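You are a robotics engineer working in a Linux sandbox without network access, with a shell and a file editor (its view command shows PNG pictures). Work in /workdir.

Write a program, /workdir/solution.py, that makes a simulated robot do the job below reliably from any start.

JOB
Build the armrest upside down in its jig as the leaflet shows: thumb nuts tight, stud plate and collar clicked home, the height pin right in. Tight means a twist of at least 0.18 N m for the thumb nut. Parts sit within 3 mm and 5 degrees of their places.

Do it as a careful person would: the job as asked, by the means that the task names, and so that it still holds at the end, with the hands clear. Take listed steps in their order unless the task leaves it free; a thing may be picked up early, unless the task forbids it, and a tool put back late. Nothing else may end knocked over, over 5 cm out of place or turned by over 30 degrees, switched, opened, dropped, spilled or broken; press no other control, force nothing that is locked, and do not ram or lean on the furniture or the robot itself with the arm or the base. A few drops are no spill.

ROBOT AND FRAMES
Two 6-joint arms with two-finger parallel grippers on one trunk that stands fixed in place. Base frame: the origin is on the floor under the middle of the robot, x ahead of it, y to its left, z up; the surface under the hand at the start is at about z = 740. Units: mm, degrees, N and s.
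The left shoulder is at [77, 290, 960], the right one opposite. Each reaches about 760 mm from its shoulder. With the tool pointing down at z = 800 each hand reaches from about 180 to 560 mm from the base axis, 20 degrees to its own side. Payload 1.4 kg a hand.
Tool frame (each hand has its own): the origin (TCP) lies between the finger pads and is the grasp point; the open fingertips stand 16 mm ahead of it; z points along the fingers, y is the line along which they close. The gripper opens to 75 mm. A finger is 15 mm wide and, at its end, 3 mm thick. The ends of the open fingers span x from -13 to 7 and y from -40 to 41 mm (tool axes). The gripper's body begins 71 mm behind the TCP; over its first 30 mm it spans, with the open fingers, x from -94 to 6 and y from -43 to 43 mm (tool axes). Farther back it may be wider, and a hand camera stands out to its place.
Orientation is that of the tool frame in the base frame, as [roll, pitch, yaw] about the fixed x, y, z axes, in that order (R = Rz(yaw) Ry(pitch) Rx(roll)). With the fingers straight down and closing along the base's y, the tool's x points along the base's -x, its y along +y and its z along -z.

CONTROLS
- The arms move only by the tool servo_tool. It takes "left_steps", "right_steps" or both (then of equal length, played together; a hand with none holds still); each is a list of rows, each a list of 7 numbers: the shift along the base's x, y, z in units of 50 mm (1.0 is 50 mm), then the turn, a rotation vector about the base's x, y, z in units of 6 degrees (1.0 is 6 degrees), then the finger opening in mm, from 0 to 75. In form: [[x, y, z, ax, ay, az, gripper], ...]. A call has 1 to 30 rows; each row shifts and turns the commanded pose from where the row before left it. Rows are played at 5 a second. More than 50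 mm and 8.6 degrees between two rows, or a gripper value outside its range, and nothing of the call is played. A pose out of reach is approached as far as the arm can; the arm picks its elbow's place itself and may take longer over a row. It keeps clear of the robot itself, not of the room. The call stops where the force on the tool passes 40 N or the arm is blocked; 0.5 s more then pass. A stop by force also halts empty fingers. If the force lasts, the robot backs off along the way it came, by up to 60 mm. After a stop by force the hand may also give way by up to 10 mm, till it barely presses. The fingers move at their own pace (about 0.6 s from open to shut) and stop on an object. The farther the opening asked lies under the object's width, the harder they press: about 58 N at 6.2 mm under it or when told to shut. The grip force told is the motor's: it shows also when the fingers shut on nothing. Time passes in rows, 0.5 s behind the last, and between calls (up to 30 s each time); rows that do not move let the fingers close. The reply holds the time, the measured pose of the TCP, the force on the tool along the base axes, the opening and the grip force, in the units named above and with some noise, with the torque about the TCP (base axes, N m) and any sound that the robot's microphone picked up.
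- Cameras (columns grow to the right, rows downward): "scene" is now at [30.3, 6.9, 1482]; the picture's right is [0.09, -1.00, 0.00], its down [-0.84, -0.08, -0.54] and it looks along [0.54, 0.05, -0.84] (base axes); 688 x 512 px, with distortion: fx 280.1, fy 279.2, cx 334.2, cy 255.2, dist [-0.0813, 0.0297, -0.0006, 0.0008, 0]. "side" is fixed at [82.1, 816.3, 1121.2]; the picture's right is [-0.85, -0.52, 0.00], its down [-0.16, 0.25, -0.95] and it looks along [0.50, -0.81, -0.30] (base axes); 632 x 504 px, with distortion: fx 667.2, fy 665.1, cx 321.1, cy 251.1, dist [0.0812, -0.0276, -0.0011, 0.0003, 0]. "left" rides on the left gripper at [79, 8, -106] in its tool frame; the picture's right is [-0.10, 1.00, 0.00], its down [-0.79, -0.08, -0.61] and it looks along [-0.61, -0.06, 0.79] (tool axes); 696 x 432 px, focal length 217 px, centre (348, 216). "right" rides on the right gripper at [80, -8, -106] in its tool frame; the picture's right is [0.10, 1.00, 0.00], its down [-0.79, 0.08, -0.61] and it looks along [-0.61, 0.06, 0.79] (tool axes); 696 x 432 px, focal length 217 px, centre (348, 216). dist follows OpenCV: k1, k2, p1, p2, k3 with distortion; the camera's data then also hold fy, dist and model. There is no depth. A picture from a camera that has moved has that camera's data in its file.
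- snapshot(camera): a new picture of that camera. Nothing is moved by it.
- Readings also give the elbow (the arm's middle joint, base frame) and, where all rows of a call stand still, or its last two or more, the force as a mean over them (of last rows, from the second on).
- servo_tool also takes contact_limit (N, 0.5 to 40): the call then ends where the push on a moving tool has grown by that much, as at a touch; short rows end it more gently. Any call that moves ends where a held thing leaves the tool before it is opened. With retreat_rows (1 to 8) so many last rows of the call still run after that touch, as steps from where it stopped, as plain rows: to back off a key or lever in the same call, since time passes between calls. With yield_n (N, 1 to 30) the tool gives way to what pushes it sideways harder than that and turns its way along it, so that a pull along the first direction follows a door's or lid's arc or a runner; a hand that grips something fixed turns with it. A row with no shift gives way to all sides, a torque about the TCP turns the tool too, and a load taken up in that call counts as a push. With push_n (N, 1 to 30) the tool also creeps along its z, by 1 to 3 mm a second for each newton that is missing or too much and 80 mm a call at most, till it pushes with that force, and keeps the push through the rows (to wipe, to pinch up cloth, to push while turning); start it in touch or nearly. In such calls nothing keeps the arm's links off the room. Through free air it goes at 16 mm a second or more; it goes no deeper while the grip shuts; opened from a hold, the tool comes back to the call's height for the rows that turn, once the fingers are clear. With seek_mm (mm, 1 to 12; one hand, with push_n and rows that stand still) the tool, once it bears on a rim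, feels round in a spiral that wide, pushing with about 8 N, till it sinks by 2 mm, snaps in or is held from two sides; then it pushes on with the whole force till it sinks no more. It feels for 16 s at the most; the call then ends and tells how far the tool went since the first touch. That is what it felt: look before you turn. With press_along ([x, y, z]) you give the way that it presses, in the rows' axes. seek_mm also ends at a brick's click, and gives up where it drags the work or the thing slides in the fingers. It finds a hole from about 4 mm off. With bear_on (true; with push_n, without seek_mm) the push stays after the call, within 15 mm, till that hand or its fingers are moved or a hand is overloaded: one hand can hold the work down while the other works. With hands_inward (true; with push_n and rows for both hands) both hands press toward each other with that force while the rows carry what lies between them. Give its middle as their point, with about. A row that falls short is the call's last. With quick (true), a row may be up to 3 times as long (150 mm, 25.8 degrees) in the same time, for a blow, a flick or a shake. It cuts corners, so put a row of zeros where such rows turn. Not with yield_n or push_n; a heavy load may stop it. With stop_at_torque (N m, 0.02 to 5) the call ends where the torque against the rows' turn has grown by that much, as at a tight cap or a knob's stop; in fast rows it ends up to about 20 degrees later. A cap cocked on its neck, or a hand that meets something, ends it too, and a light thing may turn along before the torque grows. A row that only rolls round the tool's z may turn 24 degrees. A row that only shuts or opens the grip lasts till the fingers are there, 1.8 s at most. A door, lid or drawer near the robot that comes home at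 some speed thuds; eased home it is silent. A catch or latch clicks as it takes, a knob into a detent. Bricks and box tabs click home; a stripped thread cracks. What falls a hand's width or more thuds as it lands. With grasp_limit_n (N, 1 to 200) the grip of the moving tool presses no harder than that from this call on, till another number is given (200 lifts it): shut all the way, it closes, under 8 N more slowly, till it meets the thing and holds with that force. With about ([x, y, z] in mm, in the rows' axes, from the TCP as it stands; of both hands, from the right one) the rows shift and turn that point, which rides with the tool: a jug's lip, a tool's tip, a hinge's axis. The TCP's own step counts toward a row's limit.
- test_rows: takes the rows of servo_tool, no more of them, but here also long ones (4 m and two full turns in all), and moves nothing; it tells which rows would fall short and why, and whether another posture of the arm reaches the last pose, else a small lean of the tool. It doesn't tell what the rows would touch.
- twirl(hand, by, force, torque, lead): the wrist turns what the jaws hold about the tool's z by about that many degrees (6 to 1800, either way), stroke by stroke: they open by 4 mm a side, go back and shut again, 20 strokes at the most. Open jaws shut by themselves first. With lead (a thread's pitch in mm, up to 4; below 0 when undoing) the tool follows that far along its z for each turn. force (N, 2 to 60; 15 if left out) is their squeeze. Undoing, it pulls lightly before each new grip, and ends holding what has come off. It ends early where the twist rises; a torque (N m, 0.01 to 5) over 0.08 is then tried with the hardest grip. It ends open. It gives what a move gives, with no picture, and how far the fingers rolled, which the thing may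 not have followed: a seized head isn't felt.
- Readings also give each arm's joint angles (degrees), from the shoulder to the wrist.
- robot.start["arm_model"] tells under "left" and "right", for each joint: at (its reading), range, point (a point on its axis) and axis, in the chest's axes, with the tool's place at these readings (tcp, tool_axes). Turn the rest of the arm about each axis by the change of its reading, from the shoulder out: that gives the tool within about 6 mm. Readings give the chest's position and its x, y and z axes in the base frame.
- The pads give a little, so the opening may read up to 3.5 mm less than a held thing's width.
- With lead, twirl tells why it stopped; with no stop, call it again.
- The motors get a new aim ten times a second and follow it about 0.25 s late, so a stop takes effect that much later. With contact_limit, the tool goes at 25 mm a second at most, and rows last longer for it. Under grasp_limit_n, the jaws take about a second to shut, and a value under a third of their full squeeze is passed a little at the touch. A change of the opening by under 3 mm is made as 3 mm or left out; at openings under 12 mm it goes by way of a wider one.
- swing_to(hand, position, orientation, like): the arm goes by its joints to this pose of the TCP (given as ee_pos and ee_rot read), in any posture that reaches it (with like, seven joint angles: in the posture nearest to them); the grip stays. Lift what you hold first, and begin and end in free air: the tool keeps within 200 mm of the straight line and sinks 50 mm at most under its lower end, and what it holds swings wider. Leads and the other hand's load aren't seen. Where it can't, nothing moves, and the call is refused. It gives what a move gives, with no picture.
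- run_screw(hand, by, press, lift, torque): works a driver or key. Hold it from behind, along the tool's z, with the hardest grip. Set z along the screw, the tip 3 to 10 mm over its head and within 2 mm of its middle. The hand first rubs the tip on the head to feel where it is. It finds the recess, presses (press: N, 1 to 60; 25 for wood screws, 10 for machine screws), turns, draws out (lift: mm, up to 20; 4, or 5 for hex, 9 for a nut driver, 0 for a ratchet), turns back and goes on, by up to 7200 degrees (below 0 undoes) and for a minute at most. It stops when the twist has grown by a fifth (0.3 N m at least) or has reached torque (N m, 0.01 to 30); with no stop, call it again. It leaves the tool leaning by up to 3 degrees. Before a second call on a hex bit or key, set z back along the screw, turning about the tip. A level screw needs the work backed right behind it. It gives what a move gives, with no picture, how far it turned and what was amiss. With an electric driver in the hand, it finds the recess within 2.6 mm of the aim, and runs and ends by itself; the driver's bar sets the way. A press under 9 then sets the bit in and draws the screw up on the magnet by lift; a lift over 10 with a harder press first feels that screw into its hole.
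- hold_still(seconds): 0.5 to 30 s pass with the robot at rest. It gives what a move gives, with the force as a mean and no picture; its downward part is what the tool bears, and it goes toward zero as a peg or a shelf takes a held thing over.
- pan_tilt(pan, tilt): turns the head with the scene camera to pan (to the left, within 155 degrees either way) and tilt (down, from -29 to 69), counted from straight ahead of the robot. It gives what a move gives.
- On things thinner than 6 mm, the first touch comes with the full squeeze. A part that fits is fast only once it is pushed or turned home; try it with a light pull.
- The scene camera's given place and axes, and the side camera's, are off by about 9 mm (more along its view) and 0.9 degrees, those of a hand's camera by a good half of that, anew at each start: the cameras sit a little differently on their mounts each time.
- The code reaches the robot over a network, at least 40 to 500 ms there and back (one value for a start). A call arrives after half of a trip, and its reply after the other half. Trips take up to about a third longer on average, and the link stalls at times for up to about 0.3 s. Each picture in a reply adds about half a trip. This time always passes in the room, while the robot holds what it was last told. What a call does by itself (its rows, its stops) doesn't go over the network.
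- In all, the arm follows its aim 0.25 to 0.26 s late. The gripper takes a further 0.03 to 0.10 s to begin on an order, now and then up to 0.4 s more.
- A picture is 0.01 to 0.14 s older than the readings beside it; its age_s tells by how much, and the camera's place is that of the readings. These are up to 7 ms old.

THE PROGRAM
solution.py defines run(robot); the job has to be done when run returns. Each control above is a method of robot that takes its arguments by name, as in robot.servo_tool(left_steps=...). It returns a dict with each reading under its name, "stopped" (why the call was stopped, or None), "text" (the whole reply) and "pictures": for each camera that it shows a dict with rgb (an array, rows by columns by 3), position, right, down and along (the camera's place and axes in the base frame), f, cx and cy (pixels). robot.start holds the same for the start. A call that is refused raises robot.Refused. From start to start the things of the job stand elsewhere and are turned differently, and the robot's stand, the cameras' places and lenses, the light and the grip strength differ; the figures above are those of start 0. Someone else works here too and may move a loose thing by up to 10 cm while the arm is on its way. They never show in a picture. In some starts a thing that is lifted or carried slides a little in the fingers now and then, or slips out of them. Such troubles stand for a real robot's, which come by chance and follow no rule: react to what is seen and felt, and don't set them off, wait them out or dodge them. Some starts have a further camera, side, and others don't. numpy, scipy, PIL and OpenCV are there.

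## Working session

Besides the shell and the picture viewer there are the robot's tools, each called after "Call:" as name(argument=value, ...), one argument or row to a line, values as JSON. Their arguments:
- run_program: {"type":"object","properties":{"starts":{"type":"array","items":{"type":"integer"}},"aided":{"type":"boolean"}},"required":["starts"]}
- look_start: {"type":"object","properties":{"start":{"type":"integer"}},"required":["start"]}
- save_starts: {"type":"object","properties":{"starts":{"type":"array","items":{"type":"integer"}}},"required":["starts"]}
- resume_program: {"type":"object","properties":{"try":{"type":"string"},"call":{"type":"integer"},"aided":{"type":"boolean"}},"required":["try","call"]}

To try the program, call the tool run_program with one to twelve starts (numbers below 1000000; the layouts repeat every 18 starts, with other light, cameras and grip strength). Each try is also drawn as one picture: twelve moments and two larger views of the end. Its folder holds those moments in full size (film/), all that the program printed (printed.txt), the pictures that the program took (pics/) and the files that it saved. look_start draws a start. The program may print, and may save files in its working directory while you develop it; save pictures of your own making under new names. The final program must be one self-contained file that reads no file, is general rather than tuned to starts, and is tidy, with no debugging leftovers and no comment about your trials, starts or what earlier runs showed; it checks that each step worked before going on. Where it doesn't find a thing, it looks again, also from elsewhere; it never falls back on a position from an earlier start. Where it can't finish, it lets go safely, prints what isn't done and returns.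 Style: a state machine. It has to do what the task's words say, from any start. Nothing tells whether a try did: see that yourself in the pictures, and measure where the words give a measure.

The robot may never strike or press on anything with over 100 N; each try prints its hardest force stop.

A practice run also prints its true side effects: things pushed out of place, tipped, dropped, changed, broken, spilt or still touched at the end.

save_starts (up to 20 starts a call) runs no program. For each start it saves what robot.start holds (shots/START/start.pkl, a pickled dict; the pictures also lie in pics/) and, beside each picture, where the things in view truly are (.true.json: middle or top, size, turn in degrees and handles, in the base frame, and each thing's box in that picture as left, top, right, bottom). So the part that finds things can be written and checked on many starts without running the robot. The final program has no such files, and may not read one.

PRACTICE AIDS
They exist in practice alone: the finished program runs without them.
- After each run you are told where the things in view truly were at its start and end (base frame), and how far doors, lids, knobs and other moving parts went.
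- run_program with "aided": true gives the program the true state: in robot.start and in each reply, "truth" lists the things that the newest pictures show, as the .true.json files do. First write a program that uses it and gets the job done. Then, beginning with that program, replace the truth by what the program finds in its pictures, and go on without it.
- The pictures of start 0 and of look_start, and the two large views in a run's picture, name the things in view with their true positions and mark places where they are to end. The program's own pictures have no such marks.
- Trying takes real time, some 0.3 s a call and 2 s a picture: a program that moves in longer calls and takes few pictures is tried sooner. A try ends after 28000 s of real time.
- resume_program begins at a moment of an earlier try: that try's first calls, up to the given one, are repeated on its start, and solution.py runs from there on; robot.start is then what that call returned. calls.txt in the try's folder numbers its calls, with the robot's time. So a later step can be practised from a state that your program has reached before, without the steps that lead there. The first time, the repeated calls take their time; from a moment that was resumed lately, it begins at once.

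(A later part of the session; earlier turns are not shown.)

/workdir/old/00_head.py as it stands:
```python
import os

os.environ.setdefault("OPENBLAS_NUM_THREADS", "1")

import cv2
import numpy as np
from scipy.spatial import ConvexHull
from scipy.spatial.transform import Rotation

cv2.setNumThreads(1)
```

```bash
cd /workdir; wc -l src/*.py dev/*.py; ls runs; cat solution.py
```

```text
    12 src/00_head.py
   259 src/10_geometry.py
    85 src/15_kinematics.py
   257 src/20_models.py
   282 src/30_vision.py
   131 src/40_world.py
   471 src/50_arm.py
    56 src/60_survey.py
   259 src/62_detect.py
    90 src/68_seats.py
   284 src/70_plan.py
   432 src/75_skills.py
   275 src/80_job.py
    77 dev/devrun.py
    16 dev/ds.py
    58 dev/gfit.py
   120 dev/kin0.py
    24 dev/lib.py
   116 dev/mfit.py
    80 dev/pmodels.py
    30 dev/refit.py
    16 dev/sets.py
  3430 total
002_start17
004_start0
005_start0
006_start0
006_start15
006_start2
007_start0
007_start2
007_start4
008_start0
008_start17
009_start1
009_start2
009_start3
009_start4
009_start5
009_start6
009_start7
009_start8
010_start10
010_start11
010_start12
010_start13
010_start14
010_start15
010_start16
010_start9
011_start14
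012_start14
013_start14
014_start14
015_start14
016_start14
017_start14
018_start14
019_start14
020_start14
021_start12
021_start13
022_start13
023_start13
024_start13
025_start1
025_start13
026_start13
027_start1
027_start13
028_start1
029_start1
030_start1
031_start1
import sys; sys.path.insert(0,'/workdir/dev')
from devrun import *
def run(robot):
    robot=begin(robot)
    job,state=restore(robot,'/workdir/runs/028_start1/cp/0523_*')
    job.run(job.tighten)
```

```bash
cd /workdir; cat src/00_head.py src/10_geometry.py src/15_kinematics.py src/20_models.py
```

```text
import copy
import os
from collections import namedtuple

os.environ.setdefault("OPENBLAS_NUM_THREADS", "1")

import cv2
import numpy as np
from scipy.spatial import ConvexHull
from scipy.spatial.transform import Rotation

cv2.setNumThreads(1)
# ---------------------------------------------------------------- rigid motions

X, Y, Z = np.eye(3)


def rot(axis, degrees):
    """Rotation matrix (or a stack of them) about a unit axis."""
    angle = np.radians(np.asarray(degrees, float))[..., None, None]
    cross = np.cross(np.eye(3), axis)
    return np.eye(3) + np.sin(angle) * cross + (1 - np.cos(angle)) * (cross @ cross)


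def frame(turn=np.eye(3), place=(0, 0, 0)):
    """Homogeneous pose (or a stack of them)."""
    turn, place = np.asarray(turn, float), np.asarray(place, float)
    pose = np.zeros(np.broadcast_shapes(turn.shape[:-2], place.shape[:-1]) + (4, 4))
    pose[..., :3, :3], pose[..., :3, 3], pose[..., 3, 3] = turn, place, 1
    return pose


def shift(x=0.0, y=0.0, z=0.0):
    return frame(place=(x, y, z))


def along(way, distance, pose):
    """A pose moved by a distance (or by each of several) in a direction."""
    return frame(place=np.multiply.outer(distance, way)) @ pose


def inv(pose):
    turn = np.swapaxes(pose[..., :3, :3], -1, -2)
    return frame(turn, -(turn @ pose[..., :3, 3:])[..., 0])


def carry(pose, points):
    """Points (n, 3) taken through a pose or a stack of poses."""
    return np.asarray(points, float) @ np.swapaxes(pose[..., :3, :3], -1, -2) + pose[..., None, :3, 3]


def unit(vector):
    vector = np.asarray(vector, float)
    return vector / np.maximum(np.linalg.norm(vector, axis=-1, keepdims=True), 1e-12)


def from_twist(twist):
    """Pose of a small motion [x, y, z in mm, rotation vector in degrees]."""
    twist = np.asarray(twist, float)
    return frame(Rotation.from_rotvec(twist[..., 3:], degrees=True).as_matrix(), twist[..., :3])


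def to_twist(pose):
    turn = Rotation.from_matrix(pose[..., :3, :3]).as_rotvec(degrees=True)
    return np.concatenate([pose[..., :3, 3], turn], -1)


def apart(a, b):
    """Distance and angle between two poses."""
    twist = to_twist(inv(a) @ b)
    return np.linalg.norm(twist[..., :3], axis=-1), np.linalg.norm(twist[..., 3:], axis=-1)


def angle_between(a, b):
    return np.degrees(np.arccos(np.clip(np.sum(unit(a) * unit(b), -1), -1, 1)))


def turn_onto(a, b):
    """The shortest rotation that takes direction a to direction b."""
    axis = np.cross(a, b)
    if np.linalg.norm(axis) < 1e-9:
        axis = np.cross(a, X if abs(a[0]) < 0.9 else Y)
    return rot(unit(axis), angle_between(a, b))


def flattened(pose):
    """Only the level shift and the turn about the vertical."""
    return frame(turn_onto(pose[:3, 2], Z) @ pose[:3, :3], pose[:3, 3] * [1, 1, 0])


def turned_about(point, turn):
    return frame(turn, point - turn @ point)


# ---------------------------------------------------------------- shapes

class Solid:
    """A convex piece: the hull of some points."""

    def __init__(self, points, material=None):
        self.points = np.asarray(points, float)
        self.material = material
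        planes = ConvexHull(self.points).equations
        self.planes = planes[np.unique(planes.round(4) + 0.0, axis=0, return_index=True)[1]]
        self.centre = (self.points.min(0) + self.points.max(0)) / 2
        self.half = self.points.max(0) - self.centre
        self.radius = np.linalg.norm(self.points - self.centre, axis=1).max()

    def moved(self, pose):
        return Solid(carry(pose, self.points), self.material)

    def height(self, points):
        """How far points lie outside (a lower bound; below 0 inside)."""
        return (points @ self.planes[:, :3].T + self.planes[:, 3]).max(-1)

    def edges(self):
        """Corner numbers and the two face normals of each edge."""
        on = np.abs(self.points @ self.planes[:, :3].T + self.planes[:, 3]) < 1e-3
        shared = np.triu(on.T.astype(int) @ on, 1)
        for a, b in zip(*np.nonzero(shared >= 2)):
            corners = np.flatnonzero(on[:, a] & on[:, b])
            yield corners[0], corners[-1], self.planes[a, :3], self.planes[b, :3]


def box(xs, ys, zs, material=None):
    return Solid([(x, y, z) for x in xs for y in ys for z in zs], material)


def loft(*layers, material=None):
    """Hull of outlines at several heights: (outline, z), ..."""
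    return Solid(np.vstack([np.c_[outline, np.full(len(outline), z)] for outline, z in layers]), material)


def prism(outline, low, high, material=None):
    return loft((outline, low), (outline, high), material=material)


def circle(radius, x=0.0, y=0.0, sides=24):
    angles = np.arange(sides) * 2 * np.pi / sides
    return np.c_[x + radius * np.cos(angles), y + radius * np.sin(angles)]


def rounded(length, width, radius, steps=5):
    """Outline of a rectangle with round corners."""
    arc = np.radians(np.linspace(0, 90, steps + 1))
    quarter = np.c_[length / 2 - radius + radius * np.cos(arc), width / 2 - radius + radius * np.sin(arc)]
    return np.vstack([quarter * sign for sign in ((1, 1), (-1, 1), (-1, -1), (1, -1))])


def soft_block(length, width, height, radius, material=None):
    """A block with all its edges rounded."""
    arc = np.radians(np.linspace(0, 90, 5))
    layers = [(rounded(length - 2 * inset, width - 2 * inset, radius + 0.4 - inset, 4), z)
              for inset, rise in radius * (1 - np.c_[np.sin(arc), np.cos(arc)]) for z in (rise, height - rise)]
    return loft(*layers, material=material)


def sleeve(outer, inner, low, high, material=None):
    """Four walls round a rectangular opening; outer and inner are (length, width)."""
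    (a, b), (c, d) = np.divide(outer, 2), np.divide(inner, 2)
    return ([box((-a, a), (s * d, s * b), (low, high), material) for s in (1, -1)]
            + [box((s * c, s * a), (-d, d), (low, high), material) for s in (1, -1)])


def round_sleeve(outline, inner, low, high, material=None):
    """The same inside a rounded outline."""
    (a, b), side = np.divide(inner, 2), outline[:, 1].max()
    end = np.vstack([outline[outline[:, 0] > 0], [(a, side), (a, -side)]])
    return ([box((-a, a), (s * b, s * side), (low, high), material) for s in (1, -1)]
            + [prism(s * end, low, high, material) for s in (1, -1)])


def thinned(points, cell):
    """Numbers of the points that remain when one is kept in each cell of a grid."""
    return np.sort(np.unique(np.floor(points / cell + 0.37).astype(int), axis=0, return_index=True)[1])


def rim(centre, normal, radius):
    """The mouth of a bore, or a screw head: a circle drawn on a face."""
    return carry(frame(turn_onto(Z, np.asarray(normal, float)), centre),
                 np.c_[circle(radius, sides=12), np.zeros(12)]), np.asarray(normal, float)


CREASE, CORNER, CURVED, DRAWN = range(4)


class Shape:
    """A union of convex solids, with sample points along the edges that a camera can see."""

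    def __init__(self, solids, rims=(), step=2.0):
        self.solids = solids
        self.corners = np.vstack([s.points for s in solids] + [loop for loop, _ in rims])
        self.centre = (self.corners.min(0) + self.corners.max(0)) / 2
        self.half = self.corners.max(0) - self.centre
        self.radius = np.linalg.norm(self.corners - self.centre, axis=1).max()
        self.centres = np.array([s.centre for s in solids])
        self.radii = np.array([s.radius for s in solids])
        most = max(len(s.planes) for s in solids)
        self.planes = np.array([np.resize(s.planes, (most, 4)) for s in solids], np.float32)
        rows, first = [], 0
        for solid in solids:
            rows += [(first + i, first + j, a, b, CURVED if a @ b > 0.9 else CREASE) for i, j, a, b in solid.edges()]
            first += len(solid.points)
        for loop, normal in rims:
            rows += [(first + i, first + (i + 1) % len(loop), normal, normal, DRAWN) for i in range(len(loop))]
            first += len(loop)
        self._sample_edges(*map(np.array, zip(*rows)), step)
        self.cloud = self.points[thinned(self.points, 1.5 * step)]

    def _sample_edges(self, start, end, side_a, side_b, kind, step):
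        along = self.corners[end] - self.corners[start]
        length = np.linalg.norm(along, axis=1)
        count = np.maximum(1, np.round(length / step)).astype(int)
        edge = np.repeat(np.arange(len(count)), count)
        share = (np.arange(len(edge)) - np.repeat(np.cumsum(count) - count, count) + 0.5) / count[edge]
        points = self.corners[start][edge] + share[:, None] * along[edge]
        a, b, kind = side_a[edge], side_b[edge], kind[edge]
        cosine = np.sum(a * b, 1, keepdims=True)
        over_a = self.height(points + 0.03 * a - 0.15 * unit(b - cosine * a)) < 0
        over_b = self.height(points + 0.03 * b - 0.15 * unit(a - cosine * b)) < 0
        beyond = self.height(points + 0.1 * unit(a + b)) < 0
        hollow = (over_a ^ over_b) & beyond & (kind == CREASE)
        keep = hollow | ~(over_a | over_b | beyond)
        a, b = np.where((hollow & over_a)[:, None], -a, a), np.where((hollow & over_b)[:, None], -b, b)
        self.kind = np.where(hollow, CORNER, kind)[keep]
        self.points, self.side_a, self.side_b = points[keep], a[keep], b[keep]
        self.tangent, self.length = unit(along)[edge][keep], (length / count)[edge][keep]
        self.ends, self.share = np.c_[start, end][edge][keep], share[keep]

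    def height(self, points, limit=20.0):
        """How far points lie outside the shape, up to a limit (a lower bound; below 0 inside)."""
        flat = points.reshape(-1, 3)
        height = np.full(len(flat), float(limit))
        near = np.flatnonzero(np.all(np.abs(flat - self.centre) < self.half + limit, 1))
        flat = flat[near].T.copy()
        for solid in self.solids if len(near) else ():
            outside = np.maximum(np.abs(flat - solid.centre[:, None]) - solid.half[:, None], 0)
            outside = np.sqrt(np.sum(outside ** 2, 0))
            close = np.flatnonzero(outside < limit)
            if len(close):
                above = (solid.planes[:, :3] @ flat[:, close] + solid.planes[:, 3:]).max(0)
                above = np.where(outside[close] > 0, np.maximum(above, outside[close]), above)
                height[near[close]] = np.minimum(height[near[close]], above)
        return height.reshape(points.shape[:-1])

    def facing(self, eye):
        """Numbers of the edge samples that an eye would see if nothing were in the way."""
        sight = unit(eye - self.points)
        a, b = np.sum(sight * self.side_a, 1), np.sum(sight * self.side_b, 1)
        shown = np.choose(self.kind, [(a > 0) | (b > 0), (a > 0) & (b > 0), a * b < 0, a > 0.25])
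        return np.flatnonzero(shown)

    def hides(self, points, eye, grow=-0.2):
        """Which points the shape hides from the eye; all in the shape's own frame."""
        hidden = np.zeros(len(points), bool)
        ray = eye - points
        span = np.linalg.norm(ray, axis=1)
        way = ray / span[:, None]
        to_centre = self.centres - eye
        reach = np.clip(-way @ to_centre.T, 0, span[:, None])
        miss = np.sum(to_centre ** 2, 1) + reach * (reach + 2 * way @ to_centre.T)
        point, solid = np.nonzero(miss < (self.radii + max(grow, 0)) ** 2)
        if len(point):
            planes = self.planes[solid]
            height = np.einsum("npk,nk->np", planes[..., :3], points[point].astype(np.float32)) + planes[..., 3] - grow
            slope = np.einsum("npk,nk->np", planes[..., :3], ray[point].astype(np.float32))
            cut = -height / np.where(np.abs(slope) < 1e-6, 1e-6, slope)
            enter = np.where(slope <= -1e-6, cut, 0).max(1)
            leave = np.where(slope > -1e-6, cut, 1).min(1)
            hidden[point[np.maximum(enter, 0) < np.minimum(leave, 1)]] = True
        return hidden
# ---------------------------------------------------------------- the arms

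SIDES = {"left": 1, "right": -1}
SHOULDER, UPPER_ARM, FOREARM, FOREARM_BEND, WRIST = 20.0, 264.0, 252.2, 13.76, 74.0
STRETCH = UPPER_ARM + FOREARM - 5.0  # nearer to a straight elbow the arm does not follow steadily
WRIST_TO_TCP = np.array([44.0, 0.0, 166.3])
JOINT_RANGE = np.array([[-148, 148], [-88, 118], [2, 175], [-88, 88], [-88, 88], [-118, 118]], float)
DOWN = np.diag([-1.0, 1.0, -1.0])


def arm_base(side):
    return np.array([60.0, 300.0 * SIDES[side], 960.0])


def joints_of(side, reply):
    """The six moving joints: swing, shoulder, elbow, wrist pitch, wrist yaw and roll."""
    read, sign = reply[side + "_joint angles"], -SIDES[side]
    return np.array([sign * read[0], read[1], read[3], read[4], sign * (read[5] - 90), sign * read[6]])


def pose_of(side, reply):
    return frame(Rotation.from_euler("xyz", reply[side + "_ee_rot"], degrees=True).as_matrix(), reply[side + "_ee_pos"])


def joint_places(side, joints):
    """Shoulder, elbow, wrist pitch joint and wrist centre, for one set of joints or a stack."""
    slope = np.radians(np.cumsum(joints[..., 1:4], -1) - [0, FOREARM_BEND, 0])
    links = np.array([UPPER_ARM, FOREARM, WRIST])
    out = SHOULDER + np.cumsum(np.insert(links * np.sin(slope), 0, 0, -1), -1)
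    up = np.cumsum(np.insert(links * np.cos(slope), 0, 0, -1), -1)
    swing = np.radians(joints[..., :1])
    return arm_base(side) + np.stack([out * np.cos(swing), out * np.sin(swing), up], -1)


def tool_pose(side, joints):
    joints = np.asarray(joints, float)
    turn = (rot(Z, joints[..., 0]) @ rot(Y, joints[..., 1:4].sum(-1))
            @ rot(X, joints[..., 4]) @ rot(Z, joints[..., 5]))
    return frame(turn, joint_places(side, joints)[..., 3, :] + turn @ WRIST_TO_TCP)


def solve_joints(side, pose):
    """Joints for tool poses, and how far they keep from their limits (degrees; below 0 out of reach)."""
    turn = pose[..., :3, :3]
    wrist = pose[..., :3, 3] - turn @ WRIST_TO_TCP - arm_base(side)
    swing = np.degrees(np.arctan2(wrist[..., 1], wrist[..., 0]))
    local = rot(Z, -swing) @ turn
    pitch = np.arctan2(local[..., 0, 2], local[..., 2, 2]) % (2 * np.pi)
    out = np.hypot(wrist[..., 0], wrist[..., 1]) - SHOULDER - WRIST * np.sin(pitch)
    up = wrist[..., 2] - WRIST * np.cos(pitch)
    bend = np.arccos(np.clip((out ** 2 + up ** 2 - UPPER_ARM ** 2 - FOREARM ** 2) / (2 * UPPER_ARM * FOREARM), -1, 1))
    shoulder = np.degrees(np.arctan2(out, up) - np.arctan2(FOREARM * np.sin(bend), UPPER_ARM + FOREARM * np.cos(bend)))
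    elbow = np.degrees(bend) + FOREARM_BEND
    joints = np.stack([swing, shoulder, elbow, np.degrees(pitch) - shoulder - elbow,
                       -np.degrees(np.arcsin(np.clip(local[..., 1, 2], -1, 1))),
                       np.degrees(np.arctan2(local[..., 1, 0], local[..., 1, 1]))], -1)
    room = np.minimum(joints - JOINT_RANGE[:, 0], JOINT_RANGE[:, 1] - joints).min(-1)
    return joints, np.minimum(room, STRETCH - np.hypot(out, up))


def twist_of_turns(pose, points, axes):
    """The tool's twist, in its own axes, for one degree about each of some axes (6 by n)."""
< truncated lines 334-336 >
...2)], -2)


def joint_slopes(side, joints):
    """The tool's twist for one degree of each joint."""
    pose, places = tool_pose(side, joints), joint_places(side, joints)
    swing = rot(Z, joints[..., 0])
    yaw = swing @ rot(Y, joints[..., 1:4].sum(-1))
    axes = np.stack([swing[..., 2]] + 3 * [swing[..., 1]] + [yaw[..., 0], pose[..., :3, 2]], -2)
    points = np.insert(places[..., [0, 1, 2, 3, 3], :], 0, arm_base(side), -2)
    return twist_of_turns(pose, points, axes)


def link_balls(side, joints):
    """Centres and radii of balls that cover the arm from the shoulder to the wrist."""
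    shoulder, elbow, pitch, centre = np.moveaxis(joint_places(side, joints), -2, 0)
    back = -(rot(Z, joints[..., 0]) @ rot(Y, joints[..., 1:4].sum(-1)))[..., 0]
    centres = ([shoulder + share * (elbow - shoulder) for share in (0, 0.25, 0.5, 0.75, 1)]
               + [elbow + share * (pitch - elbow) for share in (0.2, 0.4, 0.6, 0.8, 1)]
               + [(pitch + centre) / 2 + 20 * back, centre, centre + 50 * back])
    return np.stack(centres, -2), np.array([55, 45, 45, 45, 50, 70, 60, 50, 45, 45, 48, 42, 40.0])
# ---------------------------------------------------------------- the bench
# The bench frame has its origin on the table under the middle of the jig's nest, x to the back, z up.

TABLE_HEIGHT = 740.0
BOARD, JIG = 8.0, 11.8
BOARDS = [((-59.7, 43.2), (-134.8, 134.8), JIG), ((-120, 150), (165, 385), BOARD), ((-120, 150), (-405, -165), BOARD)]
STUD = 66.0


def nest_block(inner, half):
    outline = ((inner, JIG), (inner, 22.6), (inner + 2.7, 28), (inner + 12, 28), (inner + 12, JIG))
    return np.array([(u, v, z) for v in (-half, half) for u, z in outline])


def bench_shape():
    solids = [box(xs, ys, (0, top), "wood") for xs, ys, top in BOARDS]
    screws = [rim((x, y, top + 0.2), Z, 4.1) for xs, ys, top in BOARDS
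              for x in np.add(xs, (8.8, -8.8)) for y in np.add(ys, (8.8, -8.8))]
    for sign in (1, -1):
        solids += [Solid(nest_block(29.8, 12) * [sign, 1, 1] + [0, y, 0], "wood") for y in (72, -72)]
        solids.append(Solid(nest_block(110.7, 14)[:, [1, 0, 2]] * [1, sign, 1], "wood"))
    solids += [wall.moved(shift(40.2, -350)) for wall in sleeve((40, 70), (13.1, 39.2), BOARD, 42, "wood")]
    solids += [prism(circle(2.7, -95, y, 16), BOARD, 12.8, "metal") for y in (-375, -315, -255, -195)]
    return Shape(solids, screws)


def rests_shape():
    """The bars under the glide strip and the forks under the pin."""
    solids = [box((79, 123), (y - 3, y + 3), (BOARD, 16), "wood") for y in (230, 320)]
    solids += [box((x - 2, x + 2), (-283, -267), (BOARD, 26), "wood") for x in (84, 104)]
    solids += [box((x - 2, x + 2), (y - 1.8, y + 1.8), (26, 32), "wood") for x in (84, 104) for y in (-281.2, -268.8)]
    return Shape(solids + [box((64, 74), (-279, -271), (BOARD, 18), "wood")])


BENCH, RESTS = bench_shape(), rests_shape()
LEAFLET = Shape([Solid([(x, y, z) for y in (-210, 210) for x, z in ((0, 0), (153, 265), (193, 0))], "paper")], step=6)
ROOM = Shape([box((-2000, 2000), (-2000, 2000), (-200, 0)),
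              box((-2000, 2000), (-2000, -535), (0, 2000)),
              box((410, 2000), (-2000, 2000), (0, 2000)),
              box((-140, 410), (445, 2000), (0, 110)),
              box((150, 410), (445, 2000), (0, 280))], step=2000)
STAND = Shape([box((-75, 157), (-410, 410), (868, 895)), prism(circle(55), 895, 1560)]
              + [prism(circle(55, 60, y), 895, 960) for y in (300, -300)], step=8)

# ---------------------------------------------------------------- the gripper

TIP = 16.0
# z, straight edge, back edge, inner face, outer face and outer face at the back edge of the finger on +y
FINGER_PROFILE = [(13.6, 6.2, -5.5, -0.3, 2.2, 2.9), (8.6, 5.9, -10.4, -0.2, 3.8, 3.6), (-4.4, 5.9, -22.0, 0.1, 5.4, 5.4),
                  (-22.4, 6.0, -37.9, 1.2, 11.3, 10.4), (-38.4, 6.0, -52.7, 2.3, 18.4, 18.4),
                  (-46.4, 6.1, -65.4, 2.8, 21.5, 20.8), (-52.4, 6.0, -92.1, 3.9, 24.4, 11.0),
                  (-60.4, 8.0, -91.7, 4.0, 23.0, 16.8)]


def finger_shape(sign, profile):
    cuts = [[(front, sign * inner, z), (front, sign * outer, z), (back, sign * outer_back, z), (back, sign * inner, z)]
            for z, front, back, inner, outer, outer_back in profile]
    return Shape([Solid(a + b) for a, b in zip(cuts, cuts[1:])])


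FINGERS = {sign: finger_shape(sign, FINGER_PROFILE) for sign in (1, -1)}
FINGER_ROOM = finger_shape(1, [(TIP, 7, -6, 0, 3, 3), (8.6, 7, -11, 0, 4, 4), (-4.4, 7, -22.5, 0, 6, 6), FINGER_PROFILE[3],
                               (-46.4, 7, -64, 2.8, 22, 22), (-53, 7, -94, 4, 25, 14), (-69, 10, -94, 4, 25, 20)])
PALM = [box((-96, 12), (-45, 45), (-91, -59)), box((-96, -68), (-18, 18), (-116, -91)),
        prism(circle(31, -44, sides=12), -200, -91)]
PALM_SHAPE = Shape(PALM, step=8)
BODY_ROOM = {side: Shape(PALM + [Solid([(x, y + sign * dy, z + dz) for x, dy, dz in ((-16, 0, 0), (80, 8, 10))
                                        for y in (-7, 7) for z in (-131, -117)]),
                                 box((68, 109), (sign * 8 - 16, sign * 8 + 16), (-134, -93))], step=5)
             for side, sign in SIDES.items()}


def hand_points(side, gap):
    finger = FINGER_ROOM.cloud + [0, gap / 2, 0]
    finger = np.vstack([finger[finger[:, 2] > -10], finger[finger[:, 2] <= -10][::3]])
    return np.vstack([finger, finger * [1, -1, 1], BODY_ROOM[side].cloud[::2], FINGER_ROOM.corners[:4] + [0, gap / 2, 0],
                      (FINGER_ROOM.corners[:4] + [0, gap / 2, 0]) * [1, -1, 1], BODY_ROOM[side].corners])


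def hand_corners(side, gap):
    finger = FINGER_ROOM.corners + [0, gap / 2, 0]
    return np.vstack([finger, finger * [1, -1, 1], BODY_ROOM[side].corners])


def hand_height(side, gap, points, limit):
    """How far points (tool frame) lie from the gripper."""
    folded = np.stack([points[..., 0], np.abs(points[..., 1]) - gap / 2, points[..., 2]], -1)
    return np.minimum(FINGER_ROOM.height(folded, limit), BODY_ROOM[side].height(points, limit))


# ---------------------------------------------------------------- the parts
# Each part's frame has z up as it sits in the armrest, with the origin at its foot.

def pad_shape():
    outline = rounded(220.8, 58.4, 17.8)
    return Shape([prism(outline, 0, 20, "black")] + round_sleeve(outline, (180.5, 40), 20, 25.1, "black"))


def plate_shape():
    studs = [loft((circle(3, x, 0, 16), 15.5), (circle(3, x, 0, 16), 46.5), (circle(2, x, 0, 16), 48), material="metal")
             for x in (STUD, -STUD)]
    return Shape([soft_block(178.6, 38, 15.8, 1.9, "blue")] + studs)


def strip_shape():
    holes = [rim((x, 0, z), Z * sign, 3.7) for x in (STUD, -STUD) for z, sign in ((0, -1), (8, 1))]
    return Shape([prism(rounded(170, 36, 5.2), 0, 8, "white")], holes)


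def column_shape():
    solids = [prism(rounded(170.2, 36, 8), 0, 5.8, "black")] + sleeve((55.7, 29.3), (48.4, 22.3), 5.8, 96, "black")
    solids += sleeve((57.6, 31.6), (55.7, 29.3), 86.5, 87.7, "black")
    solids += [Solid([(sign * x, y, z) for y in (-2.1, 2.1) for x, z in ((27.8, 5.8), (44, 5.8), (27.8, 30))], "black")
               for sign in (1, -1)]
    holes = [rim((x, 0, 5.8), Z, 3.4) for x in (STUD, -STUD)] + [rim((0, sign * 14.65, 42), Y * sign, 4.3) for sign in (1, -1)]
    return Shape(solids, holes)


def spacer_shape():
    ring = loft((circle(10.4), 0), (circle(11), 0.6), (circle(11), 7.4), (circle(10.4), 8), material="metal")
    return Shape([ring], [rim((0, 0, z), Z * sign, 3.4) for z, sign in ((0, -1), (8, 1))])


def nut_shape():
    return Shape([prism(circle(6.9), 0, 11.9, "yellow"), prism(circle(13.1), 11.9, 24, "yellow")], [rim((0, 0, 0), -Z, 3.3)])


def liner_shape():
    solids = []
    for length, side, heights in ((23.1, 10.5, (0, 30.6)), (28, 15, (30.6, 40))):
        solids += [box((19.4, length), (-side, side), heights, "white")]
        solids += [box((0, 19.4), (sign * 6.55, sign * side), heights, "white") for sign in (1, -1)]
    return Shape(solids)


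def collar_shape():
    outline = rounded(64, 38, 2.6, 2)
    return Shape(round_sleeve(outline, (41.5, 15.4), 18.3, 22, "grey") + round_sleeve(outline, (56.8, 30.8), 0, 18.3, "grey"))


def bracket_shape():
    def oblong(a, b):
        return np.array([(x, y) for x in (-a, a) for y in (-b, b)])
    solids = [loft((oblong(17.6, 4.5), 0), (oblong(19, 5.9), 4.4), (oblong(19, 5.9), 126.9), material="metal"),
              prism(rounded(38, 91, 3.7, 3) + [0, 39.6], 126.9, 135, "metal")]
    holes = [rim((0, sign * 5.9, z), Y * sign, 4.6) for sign in (1, -1) for z in (18, 36)]
    holes += [rim((0, y, z), Z * sign, 3.3) for y in (40, 68) for z, sign in ((135, 1), (126.9, -1))]
    return Shape(solids, holes)


def pin_shape():
    shaft = loft((circle(2.6, sides=16), 0), (circle(4, sides=16), 2), (circle(4, sides=16), 34), material="metal")
    return Shape([prism(circle(11.8), 34, 48, "red"), shaft])


def grid(xs, ys, zs):
    return np.array([(x, y, z) for x in np.ravel(xs) for y in np.ravel(ys) for z in np.ravel(zs)], float)


def lowest(shape, turns):
    """How far below its origin the shape reaches when turned."""
    return (turns[..., 2, :] @ shape.corners.T).min(-1)


def ground_under(place):
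    """The height of the board or the table at a place."""
    return sum(top for xs, ys, top in BOARDS if xs[0] < place[0] < xs[1] and ys[0] < place[1] < ys[1])


class Kind:
    """A sort of part: its shape, where it can be pinched, and how it can lie on a table."""

    def __init__(self, name, shape, turns, weight, balance, pinches, rests, presses):
        self.name, self.shape = name, shape
        self.round = turns > 2
        self.symmetries = frame(rot(Z, np.arange(turns) * 360 / turns))
        self.weight, self.balance = weight, np.array(balance, float)
        self.pinches = pinches  # closing axis, width and the points that may lie just inside the fingertips
        self.presses = presses  # points on which a fingertip may push it home
        self.rests = [unit(down) for down in rests]
        self.material = max(shape.solids, key=lambda solid: np.prod(solid.half)).material

    def twin(self, pose, like):
        """Of the poses that look the same, the one nearest to another."""
        relative = np.swapaxes(pose[..., :3, :3], -1, -2) @ like[..., :3, :3]
        angle = np.degrees(np.arctan2(relative[..., 1, 0] - relative[..., 0, 1], relative[..., 0, 0] + relative[..., 1, 1]))
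        step = 360 / len(self.symmetries)
        return pose @ frame(rot(Z, angle if self.round else step * np.rint(angle / step)))

    def differences(self, poses, pose):
        """How far the part's corners lie from those at another pose."""
        corners = self.shape.centre + self.shape.half * grid(*3 * [(-0.8, 0.8)])
        return np.linalg.norm(carry(self.twin(poses, pose), corners) - carry(pose, corners), axis=-1).max(-1)

    def face_up(self, poses):
        """The same poses, with a part whose two faces are alike taken as right way up."""
        over = (poses[:, 2, 2] < 0) & (self in (SPACER, STRIP))
        return np.where(over[:, None, None], poses @ turned_about(self.shape.centre, rot(X, 180)), poses)

    def downs(self):
        """All directions in the part's own axes that may point down when it lies."""
        downs = np.vstack([self.symmetries[:, :3, :3] @ down for down in self.rests])
        return downs[thinned(downs, 0.01)]

    def levelled(self, pose):
        """The pose in which the part lies on the board or the table, on its nearest rest."""
        downs = self.downs() @ pose[:3, :3].T
        middle = carry(pose, [self.balance])[0]
        level = turned_about(middle, turn_onto(downs[downs[:, 2].argmin()], -Z)) @ pose
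        level[2, 3] = ground_under(middle) - lowest(self.shape, level[:3, :3])
        if self is STRIP and RESTS.height(carry(level, self.shape.cloud)).min() < -1:
            level[2, 3] += BOARD
        return level

    def settled(self, pose, cov):
        """A measured pose with its covariance, made level if it is nearly so."""
        level = self.levelled(pose)
        if self.differences(level, pose) < 1.2 + self.shape.radius / 80:
            return level, upright_spread(level, 1, 0.1, 0.1, 1)
        return pose, cov

    def tipped(self, pose, down):
        """The pose after falling from an edge onto the rest whose own direction down is given."""
        corners = carry(pose, self.shape.corners)
        pivot = corners[corners[:, 2] < corners[:, 2].min() + 1].mean(0)
        return self.levelled(turned_about(pivot, turn_onto(pose[:3, :3] @ down, -Z)) @ pose)


PAD = Kind("arm pad", pad_shape(), 2, 2.0, (0, 0, 12),
           [(Y, 58, grid(np.arange(-80, 81, 16), 0, (9, 12, 16))), (X, 20, grid((-100, 100), (-6, 0, 6), (25, 26, 27, 28)))],
           [-Z, Z, Y], grid((-10, 0, 10), 0, 20))
PLATE = Kind("stud plate", plate_shape(), 2, 1.2, (0, 0, 9),
             [(Y, 38, grid(np.arange(-45, 46, 15), 0, (8, 11, 13, 14.5, 16))),
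              (Z, 16, grid((-30, -15, 0, 15, 30), (-12, -4, 4, 12), 8))], [-Z, Y, (0, 0.74, 0.67)],
             grid((-10, 0, 10), 0, 16))
STRIP = Kind("glide strip", strip_shape(), 2, 0.5, (0, 0, 4),
             [(Y, 36, grid(np.arange(-48, 49, 12), 0, (4, 6, 7.5, 9, 10.5)))], [-Z, Y], grid((-10, 0, 10), 0, 8))
COLUMN = Kind("arm column", column_shape(), 2, 1.3, (0, 0, 32),
              [(Y, 29.3, grid((-12, 0, 12), 0, (45, 60, 75))), (X, 55.4, grid(0, 0, (45, 60, 75)))], [-Z, Y],
              grid((-52, 52), (-9, 9), 6))
SPACER = Kind("spacer", spacer_shape(), 24, 0.1, (0, 0, 4),
              [(Y, 22, grid(0, 0, (4, 6, 7, 8, 9, 10)))], [-Z, X], grid((-6, 6), (-6, 6), 8))
NUT = Kind("thumb nut", nut_shape(), 24, 0.1, (0, 0, 15),
           [(Y, 26, grid(0, 0, (15, 18, 21)))], [-Z, Z, (0.89, 0, -0.46), X], grid(0, 0, 24))
LINER = Kind("slide liner", liner_shape(), 1, 0.2, (13.5, 0, 25),
             [(Y, 30, grid((9, 14, 19, 23), 0, (33, 35.5, 38))), (Y, 21, grid((9, 15), 0, (8, 16))),
              (X, 28, grid(14, (-8, 0, 8), (33, 35.5, 38)))], [-Z, Z, -X, X, Y, -Y], grid(22.5, 0, 40))
COLLAR = Kind("column collar", collar_shape(), 2, 0.3, (0, 0, 13),
              [(Y, 38, grid((-14, 0, 14), 0, (9, 12, 15))), (X, 64, grid(0, (-6, 0, 6), (9, 12, 15))),
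               (Z, 22, grid((-14, 0, 14), (-12, 12), 11))], [-Z, Z, Y, X], grid(0, (-12, 12), 22))
BRACKET = Kind("seat bracket", bracket_shape(), 1, 3.0, (0, 13, 85),
               [(X, 38, np.vstack([grid(0, (-3, 0, 3), (70, 85, 100, 112, 120, 128)), grid(0, (8, 18, 30), (128, 131, 134))])),
                (Y, 11.8, grid((-10, 0, 10), 0, (60, 75, 90))), (Z, 8.1, grid((-10, 0, 10), (30, 42, 54), 130.95))],
               [X, -X, (0, 0.85, -0.52), -Y, Z], grid(0, 2, 135))
PIN = Kind("height pin", pin_shape(), 24, 0.2, (0, 0, 34),
           [(Y, 23.4, grid(0, 0, (39, 41.5, 44)))], [(0.97, 0, -0.23), X, Z], grid(0, 0, 48))
KINDS = [PAD, PLATE, STRIP, COLUMN, SPACER, SPACER, NUT, NUT, LINER, LINER, COLLAR, BRACKET, PIN]
```

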